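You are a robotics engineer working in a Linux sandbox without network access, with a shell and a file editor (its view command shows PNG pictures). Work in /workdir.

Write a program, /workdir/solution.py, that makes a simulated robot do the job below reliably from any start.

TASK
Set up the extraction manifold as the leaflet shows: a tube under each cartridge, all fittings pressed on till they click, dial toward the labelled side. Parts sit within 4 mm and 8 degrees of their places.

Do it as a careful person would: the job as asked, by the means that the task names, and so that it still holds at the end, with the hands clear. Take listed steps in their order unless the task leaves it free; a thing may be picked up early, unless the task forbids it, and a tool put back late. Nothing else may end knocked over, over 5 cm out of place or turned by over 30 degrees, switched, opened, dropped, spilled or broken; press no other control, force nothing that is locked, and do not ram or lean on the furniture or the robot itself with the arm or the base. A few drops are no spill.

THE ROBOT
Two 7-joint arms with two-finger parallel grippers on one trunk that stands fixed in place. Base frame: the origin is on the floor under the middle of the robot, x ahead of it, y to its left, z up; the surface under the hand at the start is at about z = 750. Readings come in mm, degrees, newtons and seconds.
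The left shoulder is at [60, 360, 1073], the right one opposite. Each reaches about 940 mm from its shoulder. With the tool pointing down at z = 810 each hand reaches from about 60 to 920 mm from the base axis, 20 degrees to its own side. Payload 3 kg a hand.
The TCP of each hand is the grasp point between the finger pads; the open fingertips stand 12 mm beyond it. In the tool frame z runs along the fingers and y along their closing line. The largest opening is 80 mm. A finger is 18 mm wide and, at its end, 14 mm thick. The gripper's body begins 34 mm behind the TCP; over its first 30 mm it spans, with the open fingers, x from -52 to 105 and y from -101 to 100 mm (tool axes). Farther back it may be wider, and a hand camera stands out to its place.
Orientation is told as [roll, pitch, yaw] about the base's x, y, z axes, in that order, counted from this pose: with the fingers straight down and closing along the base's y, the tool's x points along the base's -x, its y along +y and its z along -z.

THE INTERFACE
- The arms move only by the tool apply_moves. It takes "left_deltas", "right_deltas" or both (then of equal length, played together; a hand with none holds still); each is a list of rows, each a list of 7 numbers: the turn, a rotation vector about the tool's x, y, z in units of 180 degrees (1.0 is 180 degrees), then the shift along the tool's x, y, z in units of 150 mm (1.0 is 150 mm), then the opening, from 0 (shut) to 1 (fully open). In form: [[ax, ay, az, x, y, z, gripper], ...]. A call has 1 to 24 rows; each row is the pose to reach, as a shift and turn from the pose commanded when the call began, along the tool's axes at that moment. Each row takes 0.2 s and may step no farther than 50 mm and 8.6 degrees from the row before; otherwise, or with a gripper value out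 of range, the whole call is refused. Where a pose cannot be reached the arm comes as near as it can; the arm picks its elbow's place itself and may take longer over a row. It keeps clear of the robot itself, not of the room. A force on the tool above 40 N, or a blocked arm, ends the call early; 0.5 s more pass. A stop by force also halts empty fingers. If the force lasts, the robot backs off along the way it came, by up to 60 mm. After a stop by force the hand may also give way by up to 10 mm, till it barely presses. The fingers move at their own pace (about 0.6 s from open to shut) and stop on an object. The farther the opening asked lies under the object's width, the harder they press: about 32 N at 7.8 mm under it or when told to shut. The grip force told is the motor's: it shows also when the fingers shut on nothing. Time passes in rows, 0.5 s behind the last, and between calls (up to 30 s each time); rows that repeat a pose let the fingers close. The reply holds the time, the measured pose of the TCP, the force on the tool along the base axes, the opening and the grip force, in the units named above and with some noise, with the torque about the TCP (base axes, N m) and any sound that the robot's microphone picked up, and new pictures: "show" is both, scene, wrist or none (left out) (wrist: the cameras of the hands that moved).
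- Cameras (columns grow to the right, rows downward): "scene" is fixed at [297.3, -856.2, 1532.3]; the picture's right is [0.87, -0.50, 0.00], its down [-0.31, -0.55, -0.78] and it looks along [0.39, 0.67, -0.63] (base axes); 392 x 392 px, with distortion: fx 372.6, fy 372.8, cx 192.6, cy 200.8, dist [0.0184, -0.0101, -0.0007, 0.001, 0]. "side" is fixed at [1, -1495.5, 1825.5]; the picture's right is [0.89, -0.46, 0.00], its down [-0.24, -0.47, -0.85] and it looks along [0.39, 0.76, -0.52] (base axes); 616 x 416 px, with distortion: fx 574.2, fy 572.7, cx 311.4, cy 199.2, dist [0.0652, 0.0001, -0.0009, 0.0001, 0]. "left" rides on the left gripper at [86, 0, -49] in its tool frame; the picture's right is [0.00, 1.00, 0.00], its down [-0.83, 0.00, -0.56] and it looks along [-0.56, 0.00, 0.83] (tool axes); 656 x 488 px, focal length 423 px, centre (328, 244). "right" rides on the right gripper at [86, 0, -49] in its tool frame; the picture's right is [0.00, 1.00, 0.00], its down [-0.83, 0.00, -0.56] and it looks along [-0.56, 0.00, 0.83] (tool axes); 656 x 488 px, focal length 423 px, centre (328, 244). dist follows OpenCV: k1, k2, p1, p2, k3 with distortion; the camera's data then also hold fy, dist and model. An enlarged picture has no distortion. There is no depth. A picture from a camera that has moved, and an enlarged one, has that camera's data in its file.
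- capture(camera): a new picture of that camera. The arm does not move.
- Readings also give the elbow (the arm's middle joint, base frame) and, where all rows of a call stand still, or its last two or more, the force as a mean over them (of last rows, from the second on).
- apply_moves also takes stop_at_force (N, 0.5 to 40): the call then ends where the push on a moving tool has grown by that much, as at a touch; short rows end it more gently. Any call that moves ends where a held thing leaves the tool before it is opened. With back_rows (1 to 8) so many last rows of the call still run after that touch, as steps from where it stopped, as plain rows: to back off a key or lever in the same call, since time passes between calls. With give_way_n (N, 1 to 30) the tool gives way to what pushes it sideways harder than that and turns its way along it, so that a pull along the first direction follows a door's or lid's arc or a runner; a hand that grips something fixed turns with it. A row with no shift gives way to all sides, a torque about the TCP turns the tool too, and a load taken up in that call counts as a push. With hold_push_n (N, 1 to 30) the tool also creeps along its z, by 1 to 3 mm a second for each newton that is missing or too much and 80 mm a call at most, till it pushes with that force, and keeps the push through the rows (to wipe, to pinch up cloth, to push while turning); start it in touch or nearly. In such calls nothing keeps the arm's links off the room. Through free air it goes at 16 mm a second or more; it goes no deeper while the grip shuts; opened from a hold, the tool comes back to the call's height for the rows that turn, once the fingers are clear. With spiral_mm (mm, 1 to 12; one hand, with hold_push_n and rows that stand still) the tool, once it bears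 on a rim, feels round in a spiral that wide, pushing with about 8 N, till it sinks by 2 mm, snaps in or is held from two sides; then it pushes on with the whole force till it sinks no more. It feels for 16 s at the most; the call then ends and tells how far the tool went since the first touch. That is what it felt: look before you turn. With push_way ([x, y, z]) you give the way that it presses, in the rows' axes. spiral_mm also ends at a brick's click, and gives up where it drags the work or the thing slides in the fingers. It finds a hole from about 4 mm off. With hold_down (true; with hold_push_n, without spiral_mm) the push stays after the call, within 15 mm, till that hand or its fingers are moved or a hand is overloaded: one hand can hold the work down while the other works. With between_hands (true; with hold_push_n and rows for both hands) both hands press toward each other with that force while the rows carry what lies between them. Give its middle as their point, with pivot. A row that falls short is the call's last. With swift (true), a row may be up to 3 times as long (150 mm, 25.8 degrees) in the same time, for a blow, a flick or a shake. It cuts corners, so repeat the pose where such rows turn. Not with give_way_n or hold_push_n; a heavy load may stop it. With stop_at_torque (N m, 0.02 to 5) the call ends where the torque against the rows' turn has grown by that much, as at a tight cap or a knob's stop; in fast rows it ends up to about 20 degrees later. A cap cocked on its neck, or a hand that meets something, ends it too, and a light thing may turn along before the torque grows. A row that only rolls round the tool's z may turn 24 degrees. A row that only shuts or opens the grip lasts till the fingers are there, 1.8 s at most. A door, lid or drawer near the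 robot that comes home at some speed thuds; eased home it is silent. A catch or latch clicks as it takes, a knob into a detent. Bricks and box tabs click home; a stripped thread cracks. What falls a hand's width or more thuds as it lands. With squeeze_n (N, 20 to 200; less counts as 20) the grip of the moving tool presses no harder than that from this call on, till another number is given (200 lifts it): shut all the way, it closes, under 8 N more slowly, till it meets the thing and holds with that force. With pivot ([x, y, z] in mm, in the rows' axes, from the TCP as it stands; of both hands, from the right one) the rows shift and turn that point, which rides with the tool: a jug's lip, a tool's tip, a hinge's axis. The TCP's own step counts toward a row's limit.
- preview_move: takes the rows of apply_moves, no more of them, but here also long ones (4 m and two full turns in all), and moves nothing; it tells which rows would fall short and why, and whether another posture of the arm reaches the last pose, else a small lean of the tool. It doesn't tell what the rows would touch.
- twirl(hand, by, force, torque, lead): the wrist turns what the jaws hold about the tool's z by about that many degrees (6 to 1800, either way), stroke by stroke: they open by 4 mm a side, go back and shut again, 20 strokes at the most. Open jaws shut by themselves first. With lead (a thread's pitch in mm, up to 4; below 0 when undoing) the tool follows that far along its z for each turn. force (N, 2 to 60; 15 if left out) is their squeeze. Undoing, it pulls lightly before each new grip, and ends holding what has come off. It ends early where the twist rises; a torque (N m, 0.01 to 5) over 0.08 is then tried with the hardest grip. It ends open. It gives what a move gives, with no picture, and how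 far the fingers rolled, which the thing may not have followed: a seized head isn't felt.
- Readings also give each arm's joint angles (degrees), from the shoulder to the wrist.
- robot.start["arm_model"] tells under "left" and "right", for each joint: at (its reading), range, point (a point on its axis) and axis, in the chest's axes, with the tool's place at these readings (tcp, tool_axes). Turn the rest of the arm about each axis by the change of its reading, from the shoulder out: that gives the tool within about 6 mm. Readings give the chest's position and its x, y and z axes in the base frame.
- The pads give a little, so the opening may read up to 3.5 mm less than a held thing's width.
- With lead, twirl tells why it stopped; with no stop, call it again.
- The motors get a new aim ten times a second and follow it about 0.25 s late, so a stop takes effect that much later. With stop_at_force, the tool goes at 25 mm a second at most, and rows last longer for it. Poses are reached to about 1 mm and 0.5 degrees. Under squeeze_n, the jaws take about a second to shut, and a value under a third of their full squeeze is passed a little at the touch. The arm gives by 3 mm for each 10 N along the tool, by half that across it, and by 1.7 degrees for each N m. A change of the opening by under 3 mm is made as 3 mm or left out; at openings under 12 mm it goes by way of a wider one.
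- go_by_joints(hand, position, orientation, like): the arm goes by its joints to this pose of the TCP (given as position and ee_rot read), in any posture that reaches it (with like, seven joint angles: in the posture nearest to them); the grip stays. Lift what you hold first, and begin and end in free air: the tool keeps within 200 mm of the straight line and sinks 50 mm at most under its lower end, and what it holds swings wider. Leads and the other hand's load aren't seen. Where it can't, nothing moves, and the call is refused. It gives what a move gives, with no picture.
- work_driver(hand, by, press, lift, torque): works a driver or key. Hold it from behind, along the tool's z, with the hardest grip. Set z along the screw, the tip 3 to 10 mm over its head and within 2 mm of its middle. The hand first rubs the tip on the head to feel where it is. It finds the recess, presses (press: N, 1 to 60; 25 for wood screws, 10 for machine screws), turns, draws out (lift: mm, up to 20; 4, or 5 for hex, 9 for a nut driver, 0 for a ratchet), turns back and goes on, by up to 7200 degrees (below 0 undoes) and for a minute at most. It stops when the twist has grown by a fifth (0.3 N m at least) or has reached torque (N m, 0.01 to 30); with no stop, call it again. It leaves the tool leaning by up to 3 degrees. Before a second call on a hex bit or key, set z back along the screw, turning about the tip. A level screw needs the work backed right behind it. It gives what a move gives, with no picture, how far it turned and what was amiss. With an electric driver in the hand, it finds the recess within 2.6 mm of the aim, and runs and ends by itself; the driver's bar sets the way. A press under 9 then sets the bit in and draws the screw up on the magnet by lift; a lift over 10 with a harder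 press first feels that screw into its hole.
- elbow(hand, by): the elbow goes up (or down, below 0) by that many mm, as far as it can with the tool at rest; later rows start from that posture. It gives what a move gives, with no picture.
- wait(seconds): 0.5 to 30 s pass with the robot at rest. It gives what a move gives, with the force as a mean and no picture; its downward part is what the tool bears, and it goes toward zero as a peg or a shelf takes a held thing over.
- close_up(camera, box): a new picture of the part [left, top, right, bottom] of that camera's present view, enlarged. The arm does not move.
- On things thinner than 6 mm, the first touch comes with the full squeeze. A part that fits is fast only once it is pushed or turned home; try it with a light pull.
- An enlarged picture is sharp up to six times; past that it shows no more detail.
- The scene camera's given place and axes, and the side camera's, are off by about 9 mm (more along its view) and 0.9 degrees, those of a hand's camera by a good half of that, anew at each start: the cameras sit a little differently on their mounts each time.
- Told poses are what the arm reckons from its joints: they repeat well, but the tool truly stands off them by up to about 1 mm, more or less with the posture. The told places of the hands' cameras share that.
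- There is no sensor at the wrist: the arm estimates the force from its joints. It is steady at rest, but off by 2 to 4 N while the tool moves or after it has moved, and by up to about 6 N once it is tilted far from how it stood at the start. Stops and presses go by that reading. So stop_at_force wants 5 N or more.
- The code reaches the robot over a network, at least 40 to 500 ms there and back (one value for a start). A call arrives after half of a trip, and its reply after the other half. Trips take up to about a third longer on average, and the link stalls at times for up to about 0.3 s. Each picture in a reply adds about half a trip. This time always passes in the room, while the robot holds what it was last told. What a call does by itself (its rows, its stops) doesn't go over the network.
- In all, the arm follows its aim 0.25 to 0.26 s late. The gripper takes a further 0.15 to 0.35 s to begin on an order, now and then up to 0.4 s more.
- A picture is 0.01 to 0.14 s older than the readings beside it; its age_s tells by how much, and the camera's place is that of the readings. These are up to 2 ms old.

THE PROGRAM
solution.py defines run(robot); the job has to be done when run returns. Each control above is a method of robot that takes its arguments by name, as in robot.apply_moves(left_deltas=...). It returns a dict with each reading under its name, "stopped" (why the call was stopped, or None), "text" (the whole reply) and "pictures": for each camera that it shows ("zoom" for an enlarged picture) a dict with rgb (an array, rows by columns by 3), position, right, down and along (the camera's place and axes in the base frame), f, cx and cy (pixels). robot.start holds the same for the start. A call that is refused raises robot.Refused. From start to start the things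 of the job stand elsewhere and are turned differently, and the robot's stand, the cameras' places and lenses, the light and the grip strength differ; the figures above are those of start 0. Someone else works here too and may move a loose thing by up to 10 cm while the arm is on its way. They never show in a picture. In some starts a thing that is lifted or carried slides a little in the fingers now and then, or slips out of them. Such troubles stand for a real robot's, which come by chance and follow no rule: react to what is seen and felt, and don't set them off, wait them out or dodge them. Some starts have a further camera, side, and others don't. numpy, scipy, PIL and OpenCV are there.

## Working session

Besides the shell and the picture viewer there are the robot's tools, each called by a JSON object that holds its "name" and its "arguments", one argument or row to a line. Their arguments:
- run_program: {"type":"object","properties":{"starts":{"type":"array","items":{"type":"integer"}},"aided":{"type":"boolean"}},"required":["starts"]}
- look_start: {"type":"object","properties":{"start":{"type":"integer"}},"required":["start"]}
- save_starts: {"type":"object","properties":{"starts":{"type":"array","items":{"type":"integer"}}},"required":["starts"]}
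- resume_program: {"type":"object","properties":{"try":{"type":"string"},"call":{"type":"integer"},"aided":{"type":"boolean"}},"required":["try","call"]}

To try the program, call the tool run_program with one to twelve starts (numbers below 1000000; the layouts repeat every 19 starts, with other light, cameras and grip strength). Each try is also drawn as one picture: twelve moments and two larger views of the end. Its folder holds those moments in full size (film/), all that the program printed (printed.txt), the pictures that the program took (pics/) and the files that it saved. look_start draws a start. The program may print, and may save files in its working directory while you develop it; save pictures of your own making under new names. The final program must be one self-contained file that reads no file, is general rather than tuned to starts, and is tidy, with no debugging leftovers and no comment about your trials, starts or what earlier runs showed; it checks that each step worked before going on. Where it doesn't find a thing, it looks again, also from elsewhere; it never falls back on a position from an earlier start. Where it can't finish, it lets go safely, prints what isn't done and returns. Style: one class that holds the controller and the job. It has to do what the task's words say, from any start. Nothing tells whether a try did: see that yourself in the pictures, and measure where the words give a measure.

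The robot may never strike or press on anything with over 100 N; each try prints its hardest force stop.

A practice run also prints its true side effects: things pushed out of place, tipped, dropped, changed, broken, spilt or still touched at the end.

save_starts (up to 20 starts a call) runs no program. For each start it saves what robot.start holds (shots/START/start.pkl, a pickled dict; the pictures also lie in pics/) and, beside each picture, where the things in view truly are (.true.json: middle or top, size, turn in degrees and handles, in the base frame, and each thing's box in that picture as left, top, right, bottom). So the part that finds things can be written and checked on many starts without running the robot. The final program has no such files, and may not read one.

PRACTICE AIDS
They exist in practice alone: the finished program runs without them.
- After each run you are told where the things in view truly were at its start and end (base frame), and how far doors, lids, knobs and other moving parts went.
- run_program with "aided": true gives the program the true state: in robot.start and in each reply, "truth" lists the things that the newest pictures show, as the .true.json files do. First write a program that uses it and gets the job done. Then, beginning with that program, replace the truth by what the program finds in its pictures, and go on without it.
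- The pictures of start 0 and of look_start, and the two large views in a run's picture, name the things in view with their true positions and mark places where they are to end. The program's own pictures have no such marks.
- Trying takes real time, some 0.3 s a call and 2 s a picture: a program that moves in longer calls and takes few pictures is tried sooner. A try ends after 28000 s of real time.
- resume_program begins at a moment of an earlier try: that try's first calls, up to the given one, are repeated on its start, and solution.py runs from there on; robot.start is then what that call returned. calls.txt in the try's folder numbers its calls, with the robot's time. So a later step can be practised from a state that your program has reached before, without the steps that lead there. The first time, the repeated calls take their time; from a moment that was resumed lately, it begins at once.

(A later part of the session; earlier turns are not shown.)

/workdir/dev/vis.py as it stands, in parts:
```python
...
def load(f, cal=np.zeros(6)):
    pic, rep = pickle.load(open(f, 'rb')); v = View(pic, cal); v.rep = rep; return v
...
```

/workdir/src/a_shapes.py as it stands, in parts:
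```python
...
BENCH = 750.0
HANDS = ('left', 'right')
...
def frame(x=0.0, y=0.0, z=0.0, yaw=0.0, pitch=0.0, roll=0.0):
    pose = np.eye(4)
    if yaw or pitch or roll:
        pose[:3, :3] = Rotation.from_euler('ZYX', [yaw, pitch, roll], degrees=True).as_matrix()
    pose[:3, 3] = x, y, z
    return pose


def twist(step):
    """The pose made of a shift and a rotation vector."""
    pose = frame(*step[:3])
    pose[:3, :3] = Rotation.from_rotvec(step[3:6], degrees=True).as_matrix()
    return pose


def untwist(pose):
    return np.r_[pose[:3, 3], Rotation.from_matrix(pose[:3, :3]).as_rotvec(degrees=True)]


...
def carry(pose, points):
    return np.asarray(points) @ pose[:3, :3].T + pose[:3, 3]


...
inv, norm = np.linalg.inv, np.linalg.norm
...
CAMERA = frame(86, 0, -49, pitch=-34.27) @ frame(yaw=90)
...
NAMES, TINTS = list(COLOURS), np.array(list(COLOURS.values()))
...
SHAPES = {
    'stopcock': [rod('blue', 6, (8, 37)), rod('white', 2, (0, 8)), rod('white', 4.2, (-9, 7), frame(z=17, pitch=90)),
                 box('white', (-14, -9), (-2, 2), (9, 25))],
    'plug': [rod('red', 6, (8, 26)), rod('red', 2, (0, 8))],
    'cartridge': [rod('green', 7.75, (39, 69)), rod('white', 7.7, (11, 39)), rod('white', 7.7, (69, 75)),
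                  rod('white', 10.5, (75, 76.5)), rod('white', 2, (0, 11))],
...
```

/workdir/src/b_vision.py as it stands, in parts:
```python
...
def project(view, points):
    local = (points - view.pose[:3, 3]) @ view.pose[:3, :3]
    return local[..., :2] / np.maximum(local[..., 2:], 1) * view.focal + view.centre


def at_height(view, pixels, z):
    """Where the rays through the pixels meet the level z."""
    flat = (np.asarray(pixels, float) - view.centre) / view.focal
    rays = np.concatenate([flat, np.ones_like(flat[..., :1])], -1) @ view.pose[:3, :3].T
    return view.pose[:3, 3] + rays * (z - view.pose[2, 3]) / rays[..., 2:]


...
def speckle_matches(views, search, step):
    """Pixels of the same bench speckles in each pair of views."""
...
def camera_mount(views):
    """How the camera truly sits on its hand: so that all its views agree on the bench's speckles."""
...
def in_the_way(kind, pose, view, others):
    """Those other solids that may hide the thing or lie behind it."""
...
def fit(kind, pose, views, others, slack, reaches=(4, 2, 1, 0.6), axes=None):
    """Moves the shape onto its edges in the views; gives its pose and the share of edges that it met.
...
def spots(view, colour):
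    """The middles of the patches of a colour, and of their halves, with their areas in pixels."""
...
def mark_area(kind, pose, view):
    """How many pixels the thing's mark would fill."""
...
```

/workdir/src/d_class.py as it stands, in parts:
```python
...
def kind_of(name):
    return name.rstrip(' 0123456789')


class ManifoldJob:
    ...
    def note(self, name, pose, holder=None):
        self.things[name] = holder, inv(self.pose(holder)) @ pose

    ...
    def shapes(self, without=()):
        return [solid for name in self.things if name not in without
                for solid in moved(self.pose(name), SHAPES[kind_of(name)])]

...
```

{"name": "run_program", "arguments": {
  "starts": [0,1,2,3,4,5,6,7,8,9,10,11]
}}

```text
start 0: the program ran to its end; ended at 11 s after 15 calls; force stops 0; side effects: none; picture: runs/009_start0/film.png
truly, at the start (base frame, mm): glass manifold tank middle [772.0, -186.0, 811.0], turned -94.0 degrees; white tube carrier middle [681.0, -486.0, 805.0], turned -93.0 degrees; white manifold lid middle [796.0, -493.0, 775.0], turned -93.0 degrees; amber test tube middle [796.0, 194.0, 804.0], turned -90.0 degrees; amber test tube middle [796.0, 152.0, 804.0], turned -90.0 degrees; amber test tube middle [796.0, 110.0, 804.0], turned -90.0 degrees; amber test tube middle [796.0, 68.0, 804.0], turned -90.0 degrees; amber test tube middle [796.0, 26.0, 804.0], turned -90.0 degrees; blue stopcock middle [662.0, 274.0, 755.0], turned 30.0 degrees; green sorbent cartridge middle [587.0, -226.0, 759.0], turned -54.0 degrees; blue stopcock middle [595.0, 26.0, 755.0], turned -19.0 degrees; green sorbent cartridge middle [587.0, 83.0, 759.0], turned -179.0 degrees; blue stopcock middle [622.0, 159.0, 755.0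], turned 12.0 degrees; green sorbent cartridge middle [730.0, 110.0, 792.0], turned -90.0 degrees; blue stopcock middle [637.0, -125.0, 755.0], turned 107.0 degrees; green sorbent cartridge middle [730.0, 68.0, 792.0], turned -90.0 degrees
truly, at the end (base frame, mm): glass manifold tank middle [772.0, -186.0, 811.0], turned -94.0 degrees; white tube carrier middle [681.0, -486.0, 805.0], turned -93.0 degrees; white manifold lid middle [796.0, -493.0, 775.0], turned -93.0 degrees; amber test tube middle [796.0, 194.0, 804.0], turned -90.0 degrees; amber test tube middle [796.0, 152.0, 804.0], turned -90.0 degrees; amber test tube middle [796.0, 110.0, 804.0], turned -90.0 degrees; amber test tube middle [796.0, 68.0, 804.0], turned -90.0 degrees; amber test tube middle [796.0, 26.0, 804.0], turned -90.0 degrees; blue stopcock middle [662.0, 274.0, 755.0], turned 30.0 degrees; green sorbent cartridge middle [587.0, -226.0, 759.0], turned -54.0 degrees; blue stopcock middle [595.0, 26.0, 755.0], turned -19.0 degrees; green sorbent cartridge middle [587.0, 83.0, 759.0], turned -179.0 degrees; blue stopcock middle [622.0, 159.0, 755.0], turned 12.0 degrees; green sorbent cartridge middle [730.0, 110.0, 792.0], turned -90.0 degrees; blue stopcock middle [637.0, -125.0, 755.0], turned 107.0 degrees; green sorbent cartridge middle [730.0, 68.0, 792.0], turned -90.0 degrees

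start 1: the program ran to its end; ended at 15 s after 15 calls; force stops 0; side effects: none; picture: runs/009_start1/film.png
truly, at the start (base frame, mm): glass manifold tank middle [770.0, -300.0, 811.0], turned -90.0 degrees; white tube carrier middle [680.0, -619.0, 805.0], turned -84.0 degrees; white manifold lid middle [794.0, -607.0, 775.0], turned -84.0 degrees; amber test tube middle [796.0, 94.0, 804.0], turned -90.0 degrees; amber test tube middle [796.0, 52.0, 804.0], turned -90.0 degrees; amber test tube middle [796.0, 10.0, 804.0], turned -90.0 degrees; amber test tube middle [796.0, -32.0, 804.0], turned -90.0 degrees; amber test tube middle [796.0, -74.0, 804.0], turned -90.0 degrees; blue stopcock middle [776.0, -164.0, 755.0], turned -29.0 degrees; green sorbent cartridge middle [589.0, 161.0, 759.0], turned -40.0 degrees; blue stopcock middle [600.0, 80.0, 755.0], turned 15.0 degrees; green sorbent cartridge middle [587.0, -7.0, 759.0], turned -35.0 degrees; blue stopcock middle [667.0, -304.0, 755.0], turned 167.0 degrees; green sorbent cartridge middle [730.0, 10.0, 792.0], turned -90.0 degrees; blue stopcock middle [686.0, 143.0, 755.0], turned -101.0 degrees; green sorbent cartridge middle [730.0, -32.0, 792.0], turned -90.0 degrees
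truly, at the end (base frame, mm): glass manifold tank middle [770.0, -300.0, 811.0], turned -90.0 degrees; white tube carrier middle [680.0, -619.0, 805.0], turned -84.0 degrees; white manifold lid middle [794.0, -607.0, 775.0], turned -84.0 degrees; amber test tube middle [796.0, 94.0, 804.0], turned -90.0 degrees; amber test tube middle [796.0, 52.0, 804.0], turned -90.0 degrees; amber test tube middle [796.0, 10.0, 804.0], turned -90.0 degrees; amber test tube middle [796.0, -32.0, 804.0], turned -90.0 degrees; amber test tube middle [796.0, -74.0, 804.0], turned -90.0 degrees; blue stopcock middle [776.0, -164.0, 755.0], turned -29.0 degrees; green sorbent cartridge middle [589.0, 161.0, 759.0], turned -40.0 degrees; blue stopcock middle [600.0, 80.0, 755.0], turned 15.0 degrees; green sorbent cartridge middle [587.0, -7.0, 759.0], turned -35.0 degrees; blue stopcock middle [667.0, -304.0, 755.0], turned 167.0 degrees; green sorbent cartridge middle [730.0, 10.0, 792.0], turned -90.0 degrees; blue stopcock middle [686.0, 143.0, 755.0], turned -101.0 degrees; green sorbent cartridge middle [730.0, -32.0, 792.0], turned -90.0 degrees

start 2: the program ran to its end; ended at 15 s after 15 calls; force stops 0; side effects: none; picture: runs/009_start2/film.png
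truly, at the start (base frame, mm): glass manifold tank middle [672.0, -225.0, 811.0], turned -91.0 degrees; white tube carrier middle [563.0, -502.0, 805.0], turned -88.0 degrees; white manifold lid middle [678.0, -498.0, 775.0], turned -88.0 degrees; amber test tube middle [696.0, 194.0, 804.0], turned -90.0 degrees; amber test tube middle [696.0, 152.0, 804.0], turned -90.0 degrees; amber test tube middle [696.0, 110.0, 804.0], turned -90.0 degrees; amber test tube middle [696.0, 68.0, 804.0], turned -90.0 degrees; amber test tube middle [696.0, 26.0, 804.0], turned -90.0 degrees; blue stopcock middle [669.0, 250.0, 755.0], turned 59.0 degrees; green sorbent cartridge middle [481.0, -72.0, 759.0], turned 6.0 degrees; blue stopcock middle [494.0, 3.0, 755.0], turned -118.0 degrees; green sorbent cartridge middle [480.0, -117.0, 759.0], turned 173.0 degrees; blue stopcock middle [521.0, -301.0, 755.0], turned -108.0 degrees; green sorbent cartridge middle [630.0, 110.0, 792.0], turned -90.0 degrees; blue stopcock middle [459.0, 131.0, 755.0], turned -175.0 degrees; green sorbent cartridge middle [630.0, 68.0, 792.0], turned -90.0 degrees
truly, at the end (base frame, mm): glass manifold tank middle [672.0, -225.0, 811.0], turned -91.0 degrees; white tube carrier middle [563.0, -502.0, 805.0], turned -88.0 degrees; white manifold lid middle [678.0, -498.0, 775.0], turned -88.0 degrees; amber test tube middle [696.0, 194.0, 804.0], turned -90.0 degrees; amber test tube middle [696.0, 152.0, 804.0], turned -90.0 degrees; amber test tube middle [696.0, 110.0, 804.0], turned -90.0 degrees; amber test tube middle [696.0, 68.0, 804.0], turned -90.0 degrees; amber test tube middle [696.0, 26.0, 804.0], turned -90.0 degrees; blue stopcock middle [669.0, 250.0, 755.0], turned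 59.0 degrees; green sorbent cartridge middle [481.0, -72.0, 759.0], turned 6.0 degrees; blue stopcock middle [494.0, 3.0, 755.0], turned -118.0 degrees; green sorbent cartridge middle [480.0, -117.0, 759.0], turned 173.0 degrees; blue stopcock middle [521.0, -301.0, 755.0], turned -108.0 degrees; green sorbent cartridge middle [630.0, 110.0, 792.0], turned -90.0 degrees; blue stopcock middle [459.0, 131.0, 755.0], turned -175.0 degrees; green sorbent cartridge middle [630.0, 68.0, 792.0], turned -90.0 degrees

start 3: the program ran to its end; ended at 16 s after 15 calls; force stops 0; side effects: none; picture: runs/009_start3/film.png
truly, at the start (base frame, mm): glass manifold tank middle [666.0, -155.0, 811.0], turned -88.0 degrees; white tube carrier middle [577.0, -438.0, 805.0], turned -89.0 degrees; white manifold lid middle [692.0, -437.0, 775.0], turned -89.0 degrees; amber test tube middle [696.0, 244.0, 804.0], turned -90.0 degrees; amber test tube middle [696.0, 202.0, 804.0], turned -90.0 degrees; amber test tube middle [696.0, 160.0, 804.0], turned -90.0 degrees; amber test tube middle [696.0, 118.0, 804.0], turned -90.0 degrees; amber test tube middle [696.0, 76.0, 804.0], turned -90.0 degrees; blue stopcock middle [515.0, 240.0, 755.0], turned -2.0 degrees; green sorbent cartridge middle [464.0, 268.0, 759.0], turned 99.0 degrees; blue stopcock middle [553.0, -116.0, 755.0], turned 116.0 degrees; green sorbent cartridge middle [474.0, 129.0, 759.0], turned 50.0 degrees; blue stopcock middle [465.0, 29.0, 755.0], turned -19.0 degrees; green sorbent cartridge middle [630.0, 160.0, 792.0], turned -90.0 degrees; blue stopcock middle [511.0, -44.0, 755.0], turned 131.0 degrees; green sorbent cartridge middle [630.0, 118.0, 792.0], turned -90.0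 degrees
truly, at the end (base frame, mm): glass manifold tank middle [666.0, -155.0, 811.0], turned -88.0 degrees; white tube carrier middle [577.0, -438.0, 805.0], turned -89.0 degrees; white manifold lid middle [692.0, -437.0, 775.0], turned -89.0 degrees; amber test tube middle [696.0, 244.0, 804.0], turned -90.0 degrees; amber test tube middle [696.0, 202.0, 804.0], turned -90.0 degrees; amber test tube middle [696.0, 160.0, 804.0], turned -90.0 degrees; amber test tube middle [696.0, 118.0, 804.0], turned -90.0 degrees; amber test tube middle [696.0, 76.0, 804.0], turned -90.0 degrees; blue stopcock middle [515.0, 240.0, 755.0], turned -2.0 degrees; green sorbent cartridge middle [464.0, 268.0, 759.0], turned 99.0 degrees; blue stopcock middle [553.0, -116.0, 755.0], turned 116.0 degrees; green sorbent cartridge middle [474.0, 129.0, 759.0], turned 50.0 degrees; blue stopcock middle [465.0, 29.0, 755.0], turned -19.0 degrees; green sorbent cartridge middle [630.0, 160.0, 792.0], turned -90.0 degrees; blue stopcock middle [511.0, -44.0, 755.0], turned 131.0 degrees; green sorbent cartridge middle [630.0, 118.0, 792.0], turned -90.0 degrees

start 4: the program ran to its end; ended at 15 s after 15 calls; force stops 0; side effects: none; picture: runs/009_start4/film.png
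truly, at the start (base frame, mm): glass manifold tank middle [566.0, -205.0, 811.0], turned -90.0 degrees; white tube carrier middle [467.0, -526.0, 805.0], turned -93.0 degrees; white manifold lid middle [582.0, -532.0, 775.0], turned -93.0 degrees; amber test tube middle [596.0, 194.0, 804.0], turned -90.0 degrees; amber test tube middle [596.0, 152.0, 804.0], turned -90.0 degrees; amber test tube middle [596.0, 110.0, 804.0], turned -90.0 degrees; amber test tube middle [596.0, 68.0, 804.0], turned -90.0 degrees; amber test tube middle [596.0, 26.0, 804.0], turned -90.0 degrees; blue stopcock middle [385.0, 25.0, 755.0], turned 14.0 degrees; green sorbent cartridge middle [369.0, 78.0, 759.0], turned 30.0 degrees; blue stopcock middle [379.0, 143.0, 755.0], turned -44.0 degrees; green sorbent cartridge middle [443.0, 236.0, 759.0], turned -153.0 degrees; blue stopcock middle [418.0, -73.0, 755.0], turned 18.0 degrees; green sorbent cartridge middle [530.0, 110.0, 792.0], turned -90.0 degrees; blue stopcock middle [481.0, -91.0, 755.0], turned 164.0 degrees; green sorbent cartridge middle [530.0, 68.0, 792.0], turned -90.0 degrees
truly, at the end (base frame, mm): glass manifold tank middle [566.0, -205.0, 811.0], turned -90.0 degrees; white tube carrier middle [467.0, -526.0, 805.0], turned -93.0 degrees; white manifold lid middle [582.0, -532.0, 775.0], turned -93.0 degrees; amber test tube middle [596.0, 194.0, 804.0], turned -90.0 degrees; amber test tube middle [596.0, 152.0, 804.0], turned -90.0 degrees; amber test tube middle [596.0, 110.0, 804.0], turned -90.0 degrees; amber test tube middle [596.0, 68.0, 804.0], turned -90.0 degrees; amber test tube middle [596.0, 26.0, 804.0], turned -90.0 degrees; blue stopcock middle [385.0, 25.0, 755.0], turned 14.0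 degrees; green sorbent cartridge middle [369.0, 78.0, 759.0], turned 30.0 degrees; blue stopcock middle [379.0, 143.0, 755.0], turned -44.0 degrees; green sorbent cartridge middle [443.0, 236.0, 759.0], turned -153.0 degrees; blue stopcock middle [418.0, -73.0, 755.0], turned 18.0 degrees; green sorbent cartridge middle [530.0, 110.0, 792.0], turned -90.0 degrees; blue stopcock middle [481.0, -91.0, 755.0], turned 164.0 degrees; green sorbent cartridge middle [530.0, 68.0, 792.0], turned -90.0 degrees

start 5: the program ran to its end; ended at 10 s after 15 calls; force stops 0; side effects: none; picture: runs/009_start5/film.png
truly, at the start (base frame, mm): glass manifold tank middle [617.0, -87.0, 811.0], turned -94.0 degrees; white tube carrier middle [525.0, -395.0, 805.0], turned -95.0 degrees; white manifold lid middle [639.0, -404.0, 775.0], turned -95.0 degrees; amber test tube middle [646.0, 294.0, 804.0], turned -90.0 degrees; amber test tube middle [646.0, 252.0, 804.0], turned -90.0 degrees; amber test tube middle [646.0, 210.0, 804.0], turned -90.0 degrees; amber test tube middle [646.0, 168.0, 804.0], turned -90.0 degrees; amber test tube middle [646.0, 126.0, 804.0], turned -90.0 degrees; blue stopcock middle [446.0, 257.0, 755.0], turned 95.0 degrees; green sorbent cartridge middle [607.0, 350.0, 759.0], turned -165.0 degrees; blue stopcock middle [395.0, 185.0, 755.0], turned 167.0 degrees; green sorbent cartridge middle [442.0, 87.0, 759.0], turned -49.0 degrees; blue stopcock middle [445.0, -15.0, 755.0], turned 14.0 degrees; green sorbent cartridge middle [580.0, 210.0, 792.0], turned -90.0 degrees; blue stopcock middle [465.0, 129.0, 755.0], turned -17.0 degrees; green sorbent cartridge middle [580.0, 168.0, 792.0], turned -90.0 degrees
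truly, at the end (base frame, mm): glass manifold tank middle [617.0, -87.0, 811.0], turned -94.0 degrees; white tube carrier middle [525.0, -395.0, 805.0], turned -95.0 degrees; white manifold lid middle [639.0, -404.0, 775.0], turned -95.0 degrees; amber test tube middle [646.0, 294.0, 804.0], turned -90.0 degrees; amber test tube middle [646.0, 252.0, 804.0], turned -90.0 degrees; amber test tube middle [646.0, 210.0, 804.0], turned -90.0 degrees; amber test tube middle [646.0, 168.0, 804.0], turned -90.0 degrees; amber test tube middle [646.0, 126.0, 804.0], turned -90.0 degrees; blue stopcock middle [446.0, 257.0, 755.0], turned 95.0 degrees; green sorbent cartridge middle [607.0, 350.0, 759.0], turned -165.0 degrees; blue stopcock middle [395.0, 185.0, 755.0], turned 167.0 degrees; green sorbent cartridge middle [442.0, 87.0, 759.0], turned -49.0 degrees; blue stopcock middle [445.0, -15.0, 755.0], turned 14.0 degrees; green sorbent cartridge middle [580.0, 210.0, 792.0], turned -90.0 degrees; blue stopcock middle [465.0, 129.0, 755.0], turned -17.0 degrees; green sorbent cartridge middle [580.0, 168.0, 792.0], turned -90.0 degrees

start 6: the program ran to its end; ended at 10 s after 15 calls; force stops 0; side effects: none; picture: runs/009_start6/film.png
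truly, at the start (base frame, mm): glass manifold tank middle [623.0, -220.0, 811.0], turned -94.0 degrees; white tube carrier middle [516.0, -510.0, 805.0], turned -90.0 degrees; white manifold lid middle [631.0, -509.0, 775.0], turned -90.0 degrees; amber test tube middle [646.0, 194.0, 804.0], turned -90.0 degrees; amber test tube middle [646.0, 152.0, 804.0], turned -90.0 degrees; amber test tube middle [646.0, 110.0, 804.0], turned -90.0 degrees; amber test tube middle [646.0, 68.0, 804.0], turned -90.0 degrees; amber test tube middle [646.0, 26.0, 804.0], turned -90.0 degrees; blue stopcock middle [424.0, 232.0, 755.0], turned -141.0 degrees; green sorbent cartridge middle [626.0, 273.0, 759.0], turned 165.0 degrees; blue stopcock middle [493.0, 262.0, 755.0], turned 131.0 degrees; green sorbent cartridge middle [439.0, -203.0, 759.0], turned -167.0 degrees; blue stopcock middle [436.0, 160.0, 755.0], turned -20.0 degrees; green sorbent cartridge middle [580.0, 110.0, 792.0], turned -90.0 degrees; blue stopcock middle [553.0, 272.0, 755.0], turned -88.0 degrees; green sorbent cartridge middle [580.0, 68.0, 792.0], turned -90.0 degrees
truly, at the end (base frame, mm): glass manifold tank middle [623.0, -220.0, 811.0], turned -94.0 degrees; white tube carrier middle [516.0, -510.0, 805.0], turned -90.0 degrees; white manifold lid middle [631.0, -509.0, 775.0], turned -90.0 degrees; amber test tube middle [646.0, 194.0, 804.0], turned -90.0 degrees; amber test tube middle [646.0, 152.0, 804.0], turned -90.0 degrees; amber test tube middle [646.0, 110.0, 804.0], turned -90.0 degrees; amber test tube middle [646.0, 68.0, 804.0], turned -90.0 degrees; amber test tube middle [646.0, 26.0, 804.0], turned -90.0 degrees; blue stopcock middle [424.0, 232.0, 755.0], turned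 -141.0 degrees; green sorbent cartridge middle [626.0, 273.0, 759.0], turned 165.0 degrees; blue stopcock middle [493.0, 262.0, 755.0], turned 131.0 degrees; green sorbent cartridge middle [439.0, -203.0, 759.0], turned -167.0 degrees; blue stopcock middle [436.0, 160.0, 755.0], turned -20.0 degrees; green sorbent cartridge middle [580.0, 110.0, 792.0], turned -90.0 degrees; blue stopcock middle [553.0, 272.0, 755.0], turned -88.0 degrees; green sorbent cartridge middle [580.0, 68.0, 792.0], turned -90.0 degrees

start 7: the program ran to its end; ended at 16 s after 15 calls; force stops 0; side effects: none; picture: runs/009_start7/film.png
truly, at the start (base frame, mm): glass manifold tank middle [720.0, -273.0, 811.0], turned -90.0 degrees; white tube carrier middle [635.0, -558.0, 805.0], turned -88.0 degrees; white manifold lid middle [750.0, -554.0, 775.0], turned -88.0 degrees; amber test tube middle [746.0, 144.0, 804.0], turned -90.0 degrees; amber test tube middle [746.0, 102.0, 804.0], turned -90.0 degrees; amber test tube middle [746.0, 60.0, 804.0], turned -90.0 degrees; amber test tube middle [746.0, 18.0, 804.0], turned -90.0 degrees; amber test tube middle [746.0, -24.0, 804.0], turned -90.0 degrees; blue stopcock middle [673.0, 233.0, 755.0], turned 140.0 degrees; green sorbent cartridge middle [553.0, -26.0, 763.0], turned -172.0 degrees; blue stopcock middle [529.0, 159.0, 755.0], turned -148.0 degrees; green sorbent cartridge middle [550.0, 225.0, 759.0], turned -41.0 degrees; blue stopcock middle [596.0, -266.0, 755.0], turned 101.0 degrees; green sorbent cartridge middle [680.0, 60.0, 792.0], turned -90.0 degrees; blue stopcock middle [613.0, -208.0, 755.0], turned 36.0 degrees; green sorbent cartridge middle [680.0, 18.0, 792.0], turned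 -90.0 degrees
truly, at the end (base frame, mm): glass manifold tank middle [720.0, -273.0, 811.0], turned -90.0 degrees; white tube carrier middle [635.0, -558.0, 805.0], turned -88.0 degrees; white manifold lid middle [750.0, -554.0, 775.0], turned -88.0 degrees; amber test tube middle [746.0, 144.0, 804.0], turned -90.0 degrees; amber test tube middle [746.0, 102.0, 804.0], turned -90.0 degrees; amber test tube middle [746.0, 60.0, 804.0], turned -90.0 degrees; amber test tube middle [746.0, 18.0, 804.0], turned -90.0 degrees; amber test tube middle [746.0, -24.0, 804.0], turned -90.0 degrees; blue stopcock middle [673.0, 233.0, 755.0], turned 140.0 degrees; green sorbent cartridge middle [553.0, -26.0, 763.0], turned -172.0 degrees; blue stopcock middle [529.0, 159.0, 755.0], turned -148.0 degrees; green sorbent cartridge middle [550.0, 225.0, 759.0], turned -41.0 degrees; blue stopcock middle [596.0, -266.0, 755.0], turned 101.0 degrees; green sorbent cartridge middle [680.0, 60.0, 792.0], turned -90.0 degrees; blue stopcock middle [613.0, -208.0, 755.0], turned 36.0 degrees; green sorbent cartridge middle [680.0, 18.0, 792.0], turned -90.0 degrees

start 8: the program ran to its end; ended at 13 s after 15 calls; force stops 0; side effects: none; picture: runs/009_start8/film.png
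truly, at the start (base frame, mm): glass manifold tank middle [770.0, -250.0, 811.0], turned -90.0 degrees; white tube carrier middle [661.0, -550.0, 805.0], turned -92.0 degrees; white manifold lid middle [776.0, -555.0, 775.0], turned -92.0 degrees; amber test tube middle [796.0, 144.0, 804.0], turned -90.0 degrees; amber test tube middle [796.0, 102.0, 804.0], turned -90.0 degrees; amber test tube middle [796.0, 60.0, 804.0], turned -90.0 degrees; amber test tube middle [796.0, 18.0, 804.0], turned -90.0 degrees; amber test tube middle [796.0, -24.0, 804.0], turned -90.0 degrees; blue stopcock middle [559.0, 95.0, 755.0], turned 129.0 degrees; green sorbent cartridge middle [629.0, -211.0, 759.0], turned 63.0 degrees; blue stopcock middle [647.0, -307.0, 755.0], turned 17.0 degrees; green sorbent cartridge middle [755.0, 208.0, 759.0], turned 151.0 degrees; blue stopcock middle [593.0, -42.0, 755.0], turned 75.0 degrees; green sorbent cartridge middle [730.0, 60.0, 792.0], turned -90.0 degrees; blue stopcock middle [685.0, 198.0, 755.0], turned -148.0 degrees; green sorbent cartridge middle [730.0, 18.0, 792.0], turned -90.0 degrees
truly, at the end (base frame, mm): glass manifold tank middle [770.0, -250.0, 811.0], turned -90.0 degrees; white tube carrier middle [661.0, -550.0, 805.0], turned -92.0 degrees; white manifold lid middle [776.0, -555.0, 775.0], turned -92.0 degrees; amber test tube middle [796.0, 144.0, 804.0], turned -90.0 degrees; amber test tube middle [796.0, 102.0, 804.0], turned -90.0 degrees; amber test tube middle [796.0, 60.0, 804.0], turned -90.0 degrees; amber test tube middle [796.0, 18.0, 804.0], turned -90.0 degrees; amber test tube middle [796.0, -24.0, 804.0], turned -90.0 degrees; blue stopcock middle [559.0, 95.0, 755.0], turned 129.0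 degrees; green sorbent cartridge middle [629.0, -211.0, 759.0], turned 63.0 degrees; blue stopcock middle [647.0, -307.0, 755.0], turned 17.0 degrees; green sorbent cartridge middle [755.0, 208.0, 759.0], turned 151.0 degrees; blue stopcock middle [593.0, -42.0, 755.0], turned 75.0 degrees; green sorbent cartridge middle [730.0, 60.0, 792.0], turned -90.0 degrees; blue stopcock middle [685.0, 198.0, 755.0], turned -148.0 degrees; green sorbent cartridge middle [730.0, 18.0, 792.0], turned -90.0 degrees

start 9: the program ran to its end; ended at 10 s after 15 calls; force stops 0; side effects: none; picture: runs/009_start9/film.png
truly, at the start (base frame, mm): glass manifold tank middle [668.0, -291.0, 811.0], turned -93.0 degrees; white tube carrier middle [582.0, -645.0, 805.0], turned -71.0 degrees; white manifold lid middle [691.0, -607.0, 775.0], turned -71.0 degrees; amber test tube middle [696.0, 94.0, 804.0], turned -90.0 degrees; amber test tube middle [696.0, 52.0, 804.0], turned -90.0 degrees; amber test tube middle [696.0, 10.0, 804.0], turned -90.0 degrees; amber test tube middle [696.0, -32.0, 804.0], turned -90.0 degrees; amber test tube middle [696.0, -74.0, 804.0], turned -90.0 degrees; blue stopcock middle [646.0, 182.0, 755.0], turned -161.0 degrees; green sorbent cartridge middle [509.0, -31.0, 763.0], turned 70.0 degrees; blue stopcock middle [582.0, 149.0, 755.0], turned -47.0 degrees; green sorbent cartridge middle [502.0, 122.0, 759.0], turned 21.0 degrees; blue stopcock middle [495.0, -51.0, 755.0], turned -91.0 degrees; green sorbent cartridge middle [630.0, 10.0, 792.0], turned -90.0 degrees; blue stopcock middle [478.0, -106.0, 755.0], turned 157.0 degrees; green sorbent cartridge middle [630.0, -32.0, 792.0], turned -90.0 degrees
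truly, at the end (base frame, mm): glass manifold tank middle [668.0, -291.0, 811.0], turned -93.0 degrees; white tube carrier middle [582.0, -645.0, 805.0], turned -71.0 degrees; white manifold lid middle [691.0, -607.0, 775.0], turned -71.0 degrees; amber test tube middle [696.0, 94.0, 804.0], turned -90.0 degrees; amber test tube middle [696.0, 52.0, 804.0], turned -90.0 degrees; amber test tube middle [696.0, 10.0, 804.0], turned -90.0 degrees; amber test tube middle [696.0, -32.0, 804.0], turned -90.0 degrees; amber test tube middle [696.0, -74.0, 804.0], turned -90.0 degrees; blue stopcock middle [646.0, 182.0, 755.0], turned -161.0 degrees; green sorbent cartridge middle [509.0, -31.0, 763.0], turned 70.0 degrees; blue stopcock middle [582.0, 149.0, 755.0], turned -47.0 degrees; green sorbent cartridge middle [502.0, 122.0, 759.0], turned 21.0 degrees; blue stopcock middle [495.0, -51.0, 755.0], turned -91.0 degrees; green sorbent cartridge middle [630.0, 10.0, 792.0], turned -90.0 degrees; blue stopcock middle [478.0, -106.0, 755.0], turned 157.0 degrees; green sorbent cartridge middle [630.0, -32.0, 792.0], turned -90.0 degrees

start 10: the program ran to its end; ended at 14 s after 15 calls; force stops 0; side effects: none; picture: runs/009_start10/film.png
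truly, at the start (base frame, mm): glass manifold tank middle [667.0, -257.0, 811.0], turned -81.0 degrees; white tube carrier middle [586.0, -568.0, 805.0], turned -85.0 degrees; white manifold lid middle [700.0, -558.0, 775.0], turned -85.0 degrees; amber test tube middle [696.0, 144.0, 804.0], turned -90.0 degrees; amber test tube middle [696.0, 102.0, 804.0], turned -90.0 degrees; amber test tube middle [696.0, 60.0, 804.0], turned -90.0 degrees; amber test tube middle [696.0, 18.0, 804.0], turned -90.0 degrees; amber test tube middle [696.0, -24.0, 804.0], turned -90.0 degrees; blue stopcock middle [474.0, 43.0, 755.0], turned -148.0 degrees; green sorbent cartridge middle [479.0, -154.0, 759.0], turned 1.0 degrees; blue stopcock middle [498.0, -239.0, 755.0], turned 18.0 degrees; green sorbent cartridge middle [647.0, -102.0, 759.0], turned -2.0 degrees; blue stopcock middle [563.0, -234.0, 755.0], turned 54.0 degrees; green sorbent cartridge middle [630.0, 60.0, 792.0], turned -90.0 degrees; blue stopcock middle [541.0, -120.0, 755.0], turned 160.0 degrees; green sorbent cartridge middle [630.0, 18.0, 792.0], turned -90.0 degrees
truly, at the end (base frame, mm): glass manifold tank middle [667.0, -257.0, 811.0], turned -81.0 degrees; white tube carrier middle [586.0, -568.0, 805.0], turned -85.0 degrees; white manifold lid middle [700.0, -558.0, 775.0], turned -85.0 degrees; amber test tube middle [696.0, 144.0, 804.0], turned -90.0 degrees; amber test tube middle [696.0, 102.0, 804.0], turned -90.0 degrees; amber test tube middle [696.0, 60.0, 804.0], turned -90.0 degrees; amber test tube middle [696.0, 18.0, 804.0], turned -90.0 degrees; amber test tube middle [696.0, -24.0, 804.0], turned -90.0 degrees; blue stopcock middle [474.0, 43.0, 755.0], turned -148.0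 degrees; green sorbent cartridge middle [479.0, -154.0, 759.0], turned 1.0 degrees; blue stopcock middle [498.0, -239.0, 755.0], turned 18.0 degrees; green sorbent cartridge middle [647.0, -102.0, 759.0], turned -2.0 degrees; blue stopcock middle [563.0, -234.0, 755.0], turned 54.0 degrees; green sorbent cartridge middle [630.0, 60.0, 792.0], turned -90.0 degrees; blue stopcock middle [541.0, -120.0, 755.0], turned 160.0 degrees; green sorbent cartridge middle [630.0, 18.0, 792.0], turned -90.0 degrees

start 11: the program ran to its end; ended at 15 s after 15 calls; force stops 0; side effects: none; picture: runs/009_start11/film.png
truly, at the start (base frame, mm): glass manifold tank middle [618.0, -150.0, 811.0], turned -91.0 degrees; white tube carrier middle [531.0, -450.0, 805.0], turned -90.0 degrees; white manifold lid middle [645.0, -451.0, 775.0], turned -90.0 degrees; amber test tube middle [646.0, 244.0, 804.0], turned -90.0 degrees; amber test tube middle [646.0, 202.0, 804.0], turned -90.0 degrees; amber test tube middle [646.0, 160.0, 804.0], turned -90.0 degrees; amber test tube middle [646.0, 118.0, 804.0], turned -90.0 degrees; amber test tube middle [646.0, 76.0, 804.0], turned -90.0 degrees; blue stopcock middle [445.0, 190.0, 755.0], turned -44.0 degrees; green sorbent cartridge middle [617.0, 324.0, 759.0], turned -25.0 degrees; blue stopcock middle [434.0, 8.0, 755.0], turned 113.0 degrees; green sorbent cartridge middle [556.0, 297.0, 759.0], turned 135.0 degrees; blue stopcock middle [467.0, -155.0, 755.0], turned -173.0 degrees; green sorbent cartridge middle [580.0, 160.0, 792.0], turned -90.0 degrees; blue stopcock middle [529.0, -48.0, 755.0], turned 69.0 degrees; green sorbent cartridge middle [580.0, 118.0, 792.0], turned -90.0 degrees
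truly, at the end (base frame, mm): glass manifold tank middle [618.0, -150.0, 811.0], turned -91.0 degrees; white tube carrier middle [531.0, -450.0, 805.0], turned -90.0 degrees; white manifold lid middle [645.0, -451.0, 775.0], turned -90.0 degrees; amber test tube middle [646.0, 244.0, 804.0], turned -90.0 degrees; amber test tube middle [646.0, 202.0, 804.0], turned -90.0 degrees; amber test tube middle [646.0, 160.0, 804.0], turned -90.0 degrees; amber test tube middle [646.0, 118.0, 804.0], turned -90.0 degrees; amber test tube middle [646.0, 76.0, 804.0], turned -90.0 degrees; blue stopcock middle [445.0, 190.0, 755.0], turned -44.0 degrees; green sorbent cartridge middle [617.0, 324.0, 759.0], turned -25.0 degrees; blue stopcock middle [434.0, 8.0, 755.0], turned 113.0 degrees; green sorbent cartridge middle [556.0, 297.0, 759.0], turned 135.0 degrees; blue stopcock middle [467.0, -155.0, 755.0], turned -173.0 degrees; green sorbent cartridge middle [580.0, 160.0, 792.0], turned -90.0 degrees; blue stopcock middle [529.0, -48.0, 755.0], turned 69.0 degrees; green sorbent cartridge middle [580.0, 118.0, 792.0], turned -90.0 degrees
```

```bash
cd /workdir/src && cat > e_find.py <<'E'

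    def refit(self, name, views, slack, reaches=(4, 2, 1, 0.6)):
        """Fits a known thing anew; tells whether it was seen."""
        pose, score = fit(kind_of(name), self.pose(name), views, self.shapes([name]), slack, reaches)
        if score >= SEEN:
            self.note(name, pose, self.things[name][0])
        return score >= SEEN

    def find(self, kind, views, stances, colour=None):
        """Yields poses of a kind of thing at patches of its colour that nothing known accounts for."""
        colour = colour or NAMES[SHAPES[kind][0][0]]
        for view in views:
            guesses = []
            for pixel, area in spots(view, colour):
                for stance in stances:
                    mark = (stance @ SHAPES[kind][0][2])[:3, 3]
                    pose = frame(*at_height(view, pixel, mark[2]) - mark) @ stance
                    if 0.4 < area / mark_area(kind, pose, view) < 1.5 and self.on_bench(pose):
                        guesses.append((pixel, pose))
            while guesses := [guess for guess in guesses if not self.accounted_for(view, guess[0], colour)]:
                near = [pose for pixel, pose in guesses if pixel is guesses[0][0]]
                guesses = guesses[len(near):]
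                others = in_the_way(kind, near[0], view, self.shapes())
                tried = sorted((fit(kind, pose, [view], others, LOOSE, (7, 3)) for pose in near), key=lambda each: -each[1])
                tried = [fit(kind, pose, views, self.shapes(), LOOSE, (4, 2, 1)) for pose, score in tried[:3] if score > 0.3]
                pose, score = max(tried, key=lambda each: each[1], default=(None, 0))
                if score >= SEEN:
                    yield pose, score
E
cd .. && cat > t7.py <<'E'
import pickle,time,sys,glob,json,os
from PIL import Image
src=''.join(open(f'/workdir/src/{n}.py').read() for n in ('a_shapes','b_vision','c_arm','d_class')); exec(src)
np.set_printoptions(suppress=True,precision=2,linewidth=160)
for s in range(12):
    views,st,last=pickle.load(open(f'runs/009_start{s}/survey.pkl','rb'))
    out={}
    for h in HANDS:
        t0=time.time(); m=camera_mount(views[h]); t1=time.time()-t0
        M=speckle_matches(views[h],5,.7)
        r=np.concatenate([norm((at_height(a,p[:,0],BENCH)-at_height(b,p[:,1],BENCH)),axis=1) for a,b,p in M])
        print(s,h,untwist(m),'pairs',len(M),'n',len(r),'med',np.median(r).round(2),'t',round(t1,1))
        out[h]=m
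    pickle.dump((views,st,last,out),open(f'dev/sv{s}.pkl','wb'))
    if s in (0,5): Image.fromarray(np.vstack([np.hstack([cv2.resize(v.rgb[::-1,::-1],None,fx=.55,fy=.55,interpolation=cv2.INTER_AREA) for v in views[h]]) for h in HANDS])).save(f'v{s}.png')
Image.fromarray(np.vstack([np.array(Image.open(f'v{s}.png')) for s in (0,5)])).save('v.png')
E
python3 t7.py
```

```text
0 left [-2.31  4.91  8.48  0.08  0.08 -0.52] pairs 10 n 448 med 0.18 t 1.5
0 right [-1.03  0.01 17.2  -0.36  0.23  0.09] pairs 10 n 679 med 0.78 t 1.4
1 left [ 2.55 -2.83  1.23  0.24  0.81 -0.86] pairs 10 n 367 med 0.36 t 1.5
1 right [ 2.09  1.48 -6.54 -0.11  0.42  0.2 ] pairs 10 n 955 med 0.22 t 1.6
2 left [ 1.71 -5.02  8.3  -0.25 -0.44 -0.54] pairs 10 n 533 med 0.31 t 1.3
2 right [-0.54  1.95  5.12  0.09 -0.48 -0.21] pairs 10 n 701 med 0.2 t 1.1
3 left [-6.69  2.44  4.16  0.17 -0.06 -0.23] pairs 10 n 501 med 0.5 t 1.2
3 right [ 4.03 -2.29  1.09  0.37  0.14 -0.14] pairs 10 n 691 med 0.3 t 1.2
4 left [-3.4  -1.46  3.95  0.22 -0.01 -0.05] pairs 9 n 340 med 0.29 t 1.1
4 right [-2.    1.16 -5.43 -0.3  -0.2  -0.33] pairs 10 n 683 med 0.35 t 1.2
5 left [-0.58  3.65 10.76 -0.39  0.02 -0.2 ] pairs 10 n 439 med 0.34 t 1.1
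5 right [-0.08  0.93 -3.79  0.2   0.36 -0.62] pairs 10 n 701 med 0.25 t 1.2
6 left [-6.67  1.54  4.78  0.33  0.57 -0.14] pairs 10 n 445 med 0.28 t 1.3
6 right [ 4.31  1.87 12.27 -0.04  0.22  0.03] pairs 10 n 633 med 0.36 t 1.2
7 left [-2.82 -0.51  4.92 -0.44  0.15 -0.08] pairs 10 n 428 med 0.42 t 1.3
7 right [-2.14  0.89 -4.83 -0.29 -0.27 -0.41] pairs 10 n 997 med 0.35 t 1.3
8 left [-4.    0.77  4.77  0.04 -0.01 -0.23] pairs 10 n 448 med 0.18 t 1.3
8 right [-2.01  1.36  8.28  0.23  0.58  0.24] pairs 10 n 789 med 0.22 t 1.3
9 left [-0.7   0.43 -0.57  0.27 -0.21  0.19] pairs 10 n 527 med 0.2 t 1.2
9 right [-1.41  2.93 -7.32  0.4   0.29  0.07] pairs 10 n 1020 med 0.24 t 1.4
10 left [ 2.75 -2.25  2.4  -0.82 -0.32  0.48] pairs 10 n 550 med 0.56 t 1.3
10 right [ 1.64  2.89  1.83  0.32  0.3  -0.27] pairs 10 n 883 med 0.4 t 1.3
11 left [-3.21  1.9   9.38  0.16 -0.64 -0.65] pairs 10 n 475 med 0.33 t 1.1
11 right [-1.04 -3.05 -7.17  0.29  0.31 -0.61] pairs 10 n 693 med 0.63 t 1.1
```

View /workdir/v.png

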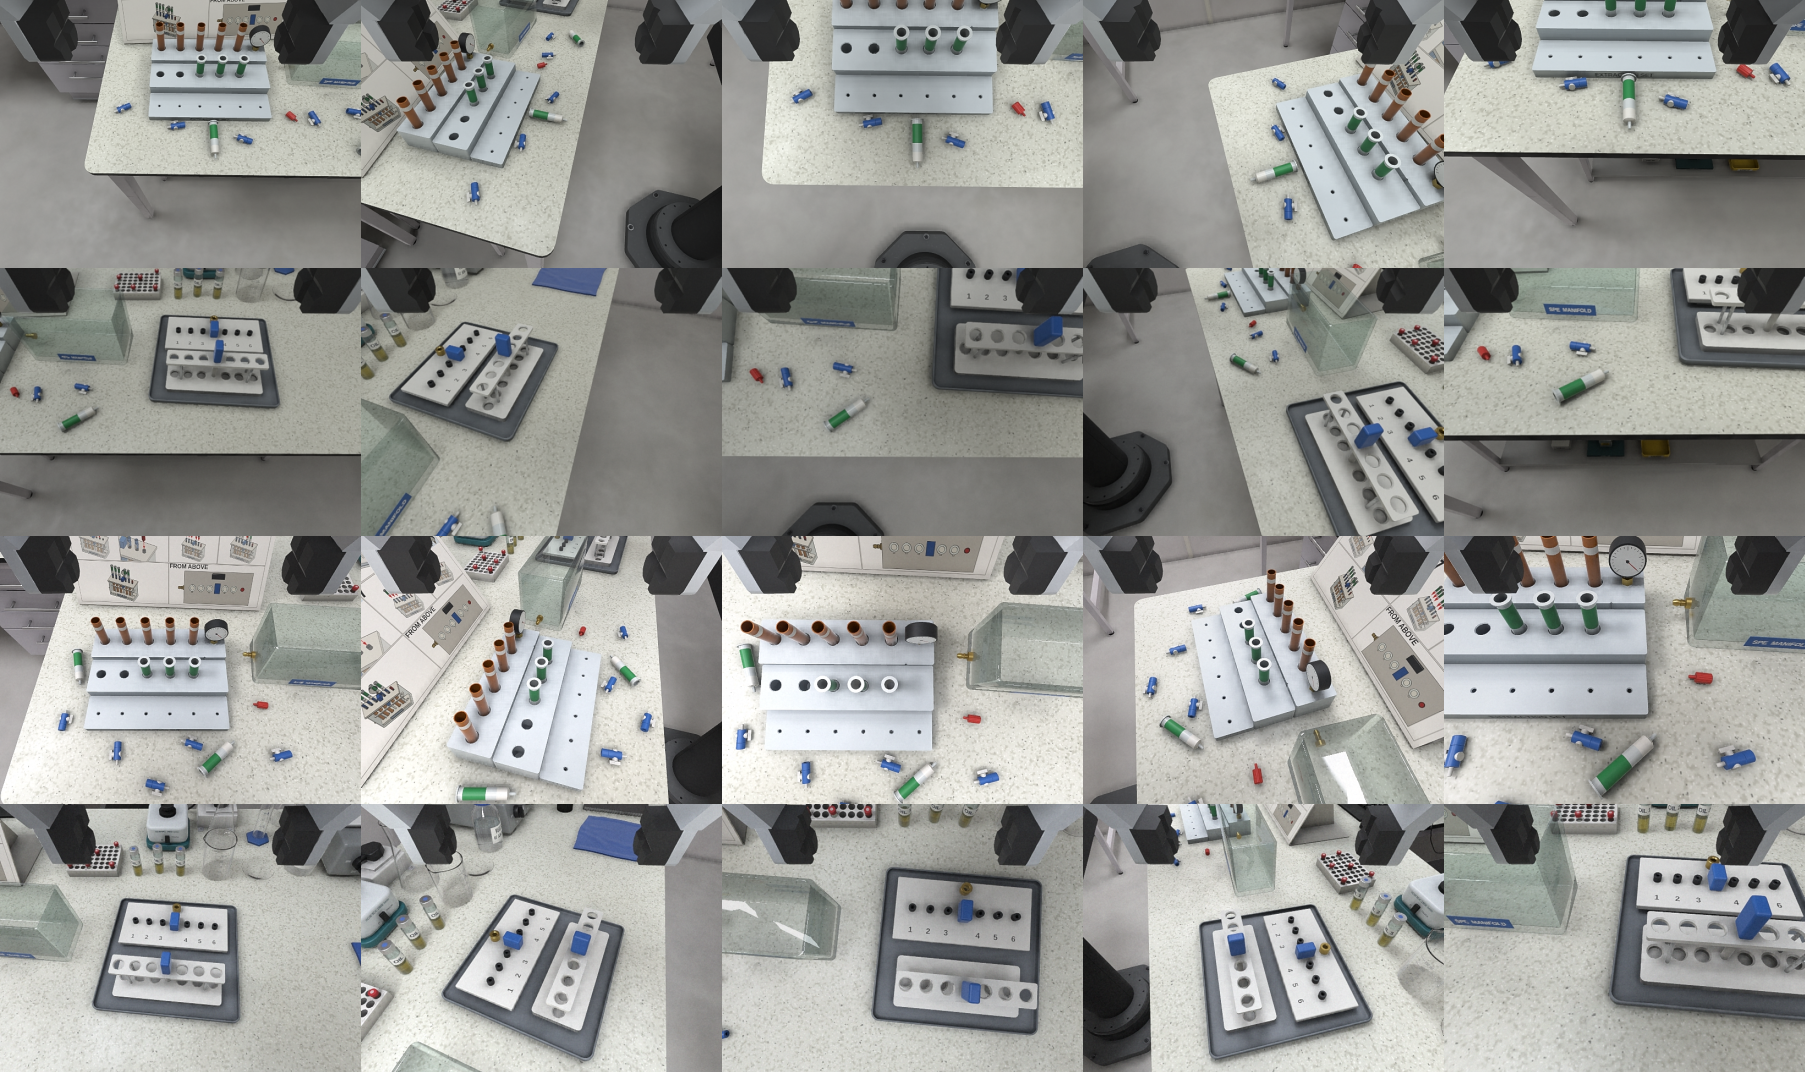

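```bash
cd /workdir && cat > t8.py <<'E'
import pickle,time,sys,glob,json,os
from PIL import Image
src=''.join(open(f'/workdir/src/{n}.py').read() for n in ('a_shapes','b_vision','c_arm','d_class')); exec(src)
np.set_printoptions(suppress=True,precision=2,linewidth=200)
for s,h in ((0,'right'),(11,'right'),(10,'left'),(3,'left')):
    views,st,last,m=pickle.load(open(f'dev/sv{s}.pkl','rb')); V=views[h]
    M=speckle_matches(V,5,.7); idx=lambda a:[i for i,v in enumerate(V) if v is a][0]
    print(s,h,[(idx(a),idx(b),np.median(at_height(a,p[:,0],BENCH)-at_height(b,p[:,1],BENCH),0)[:2].round(1).tolist()) for a,b,p in M])
    def res(x):
        for k,v in enumerate(V): v.pose=frame(*x[7+3*k:10+3*k])@v.told@twist(x[:6]); v.focal=422.9*(1+x[6]/100)
        return np.concatenate([(at_height(a,p[:,0],BENCH)-at_height(b,p[:,1],BENCH))[:,:2].ravel() for a,b,p in M]+[x[:6]/[10,10,10,1,1,1],x[7:]*w,[x[6]*wf]])
    for w,wf in ((100,.1),(.5,100),(.5,.1)):
        x=least_squares(res,np.r_[untwist(m[h]),np.zeros(16)]).x; print('  ',x[:7],np.median(np.abs(res(x))).round(3),x[7:].round(1) if w<1 else '')
T=[]
for s,h in ((0,'right'),(11,'right'),(5,'left')):
    views,st,last,m=pickle.load(open(f'dev/sv{s}.pkl','rb')); v=views[h][4]
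    im=cv2.resize(v.rgb,None,fx=2.5,fy=2.5,interpolation=cv2.INTER_CUBIC); im=(255*(im/255.)**.6).astype(np.uint8)
    tool=v.told@inv(CAMERA)
    for y in (-40,40):
        for a,b in (((9,y,12),(9,y,-6.5)),((9,y,12),(-9,y,12)),((9,y,12),(9,y*54/40,12))):
            p=((project(v,carry(tool,[a,b]))+.5)*2.5-.5).round().astype(int); cv2.line(im,tuple(p[0].tolist()),tuple(p[1].tolist()),(255,0,255),1)
    T.append(im[850:][::-1,::-1])
Image.fromarray(np.vstack(T)).save('v.png')
E
python3 t8.py
```

```text
0 right [(0, 1, [-0.9, -0.2]), (0, 2, [-0.3, 0.2]), (0, 3, [-0.2, -0.6]), (0, 4, [-0.4, -0.6]), (1, 2, [0.5, 0.6]), (1, 3, [0.2, -0.5]), (1, 4, [0.3, -0.2]), (2, 3, [-0.2, -1.0]), (2, 4, [-0.1, -0.6]), (3, 4, [0.1, 0.1])]
   [-0.02  0.64 18.02 -0.28  0.08  0.11 -0.36] 0.525 
   [ 1.04  0.77 18.56 -0.24 -0.02 -0.06  0.  ] 0.121 [ 0.5  0.9  0.5 -0.3  0.  -1.1  0.3  0.3 -1.3 -0.1 -0.3  0.5 -0.4 -0.9  0.4]
   [ 1.15  0.42 17.63 -0.28 -0.04 -0.03  0.42] 0.12 [ 0.3  1.   0.6 -0.3  0.1 -1.1  0.3  0.2 -1.3 -0.2 -0.4  0.6 -0.1 -1.   0.3]
11 right [(0, 1, [0.5, 0.1]), (0, 2, [0.2, -0.1]), (0, 3, [0.1, 0.8]), (0, 4, [0.1, 0.3]), (1, 2, [-0.1, -0.6]), (1, 3, [-0.2, 0.2]), (1, 4, [-0.1, -0.1]), (2, 3, [-0.0, 1.1]), (2, 4, [-0.0, 0.4]), (3, 4, [0.0, -0.8])]
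   [-1.1  -2.93 -6.66  0.29  0.3  -0.55 -0.14] 0.328 
   [-0.16 -3.57  1.14  0.27  0.07 -0.22 -0.  ] 0.131 [-0.3  1.4 -1.5  0.2  0.8 -0.4  0.5 -1.2  0.7 -0.8  0.6 -0.6  0.4 -1.5  1.6]
   [-0.15 -3.4   1.43  0.29  0.07 -0.22 -0.21] 0.137 [-0.3  1.3 -1.5  0.2  0.7 -0.4  0.5 -1.2  0.7 -0.7  0.6 -0.7  0.2 -1.4  1.6]
10 left [(0, 1, [0.4, -0.1]), (0, 2, [0.1, 0.5]), (0, 3, [0.5, 0.1]), (0, 4, [0.4, -0.3]), (1, 2, [-0.1, 0.6]), (1, 3, [0.1, 0.2]), (1, 4, [-0.0, -0.2]), (2, 3, [0.4, -0.4]), (2, 4, [0.2, -0.8]), (3, 4, [-0.1, -0.3])]
   [ 2.65 -2.18  2.93 -0.81 -0.31  0.44 -0.19] 0.308 
   [ 3.25 -2.29  4.83 -0.83 -0.38  0.32  0.  ] 0.074 [-0.1 -0.1 -0.7  0.1 -0.3 -0.4 -0.1  0.6  0.4  0.2  0.   0.   0.1 -0.3  0.6]
   [ 3.25 -2.39  4.71 -0.84 -0.38  0.32  0.14] 0.076 [-0.2 -0.1 -0.7  0.  -0.3 -0.4 -0.2  0.6  0.4  0.1  0.   0.   0.2 -0.2  0.6]
3 left [(0, 1, [0.3, -0.5]), (0, 2, [0.2, -0.7]), (0, 3, [0.4, -0.1]), (0, 4, [0.3, -0.2]), (1, 2, [-0.1, -0.1]), (1, 3, [0.1, 0.2]), (1, 4, [0.1, 0.5]), (2, 3, [0.1, 0.3]), (2, 4, [0.2, 0.6]), (3, 4, [-0.0, 0.1])]
   [-6.8   2.18  4.68  0.14 -0.04 -0.21  0.01] 0.292 
   [-6.08  2.19 16.99  0.19 -0.05 -0.24  0.  ] 0.162 [ 0.7 -0.6 -2.6 -0.5 -0.8 -0.7 -0.4  0.1  0.8  0.4 -0.1 -0.7 -0.2  1.3  3. ]
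   [-6.08  2.   16.75  0.16 -0.05 -0.25  0.26] 0.162 [ 0.6 -0.6 -2.6 -0.5 -0.8 -0.7 -0.4  0.1  0.8  0.4 -0.1 -0.7 -0.1  1.3  2.9]
```

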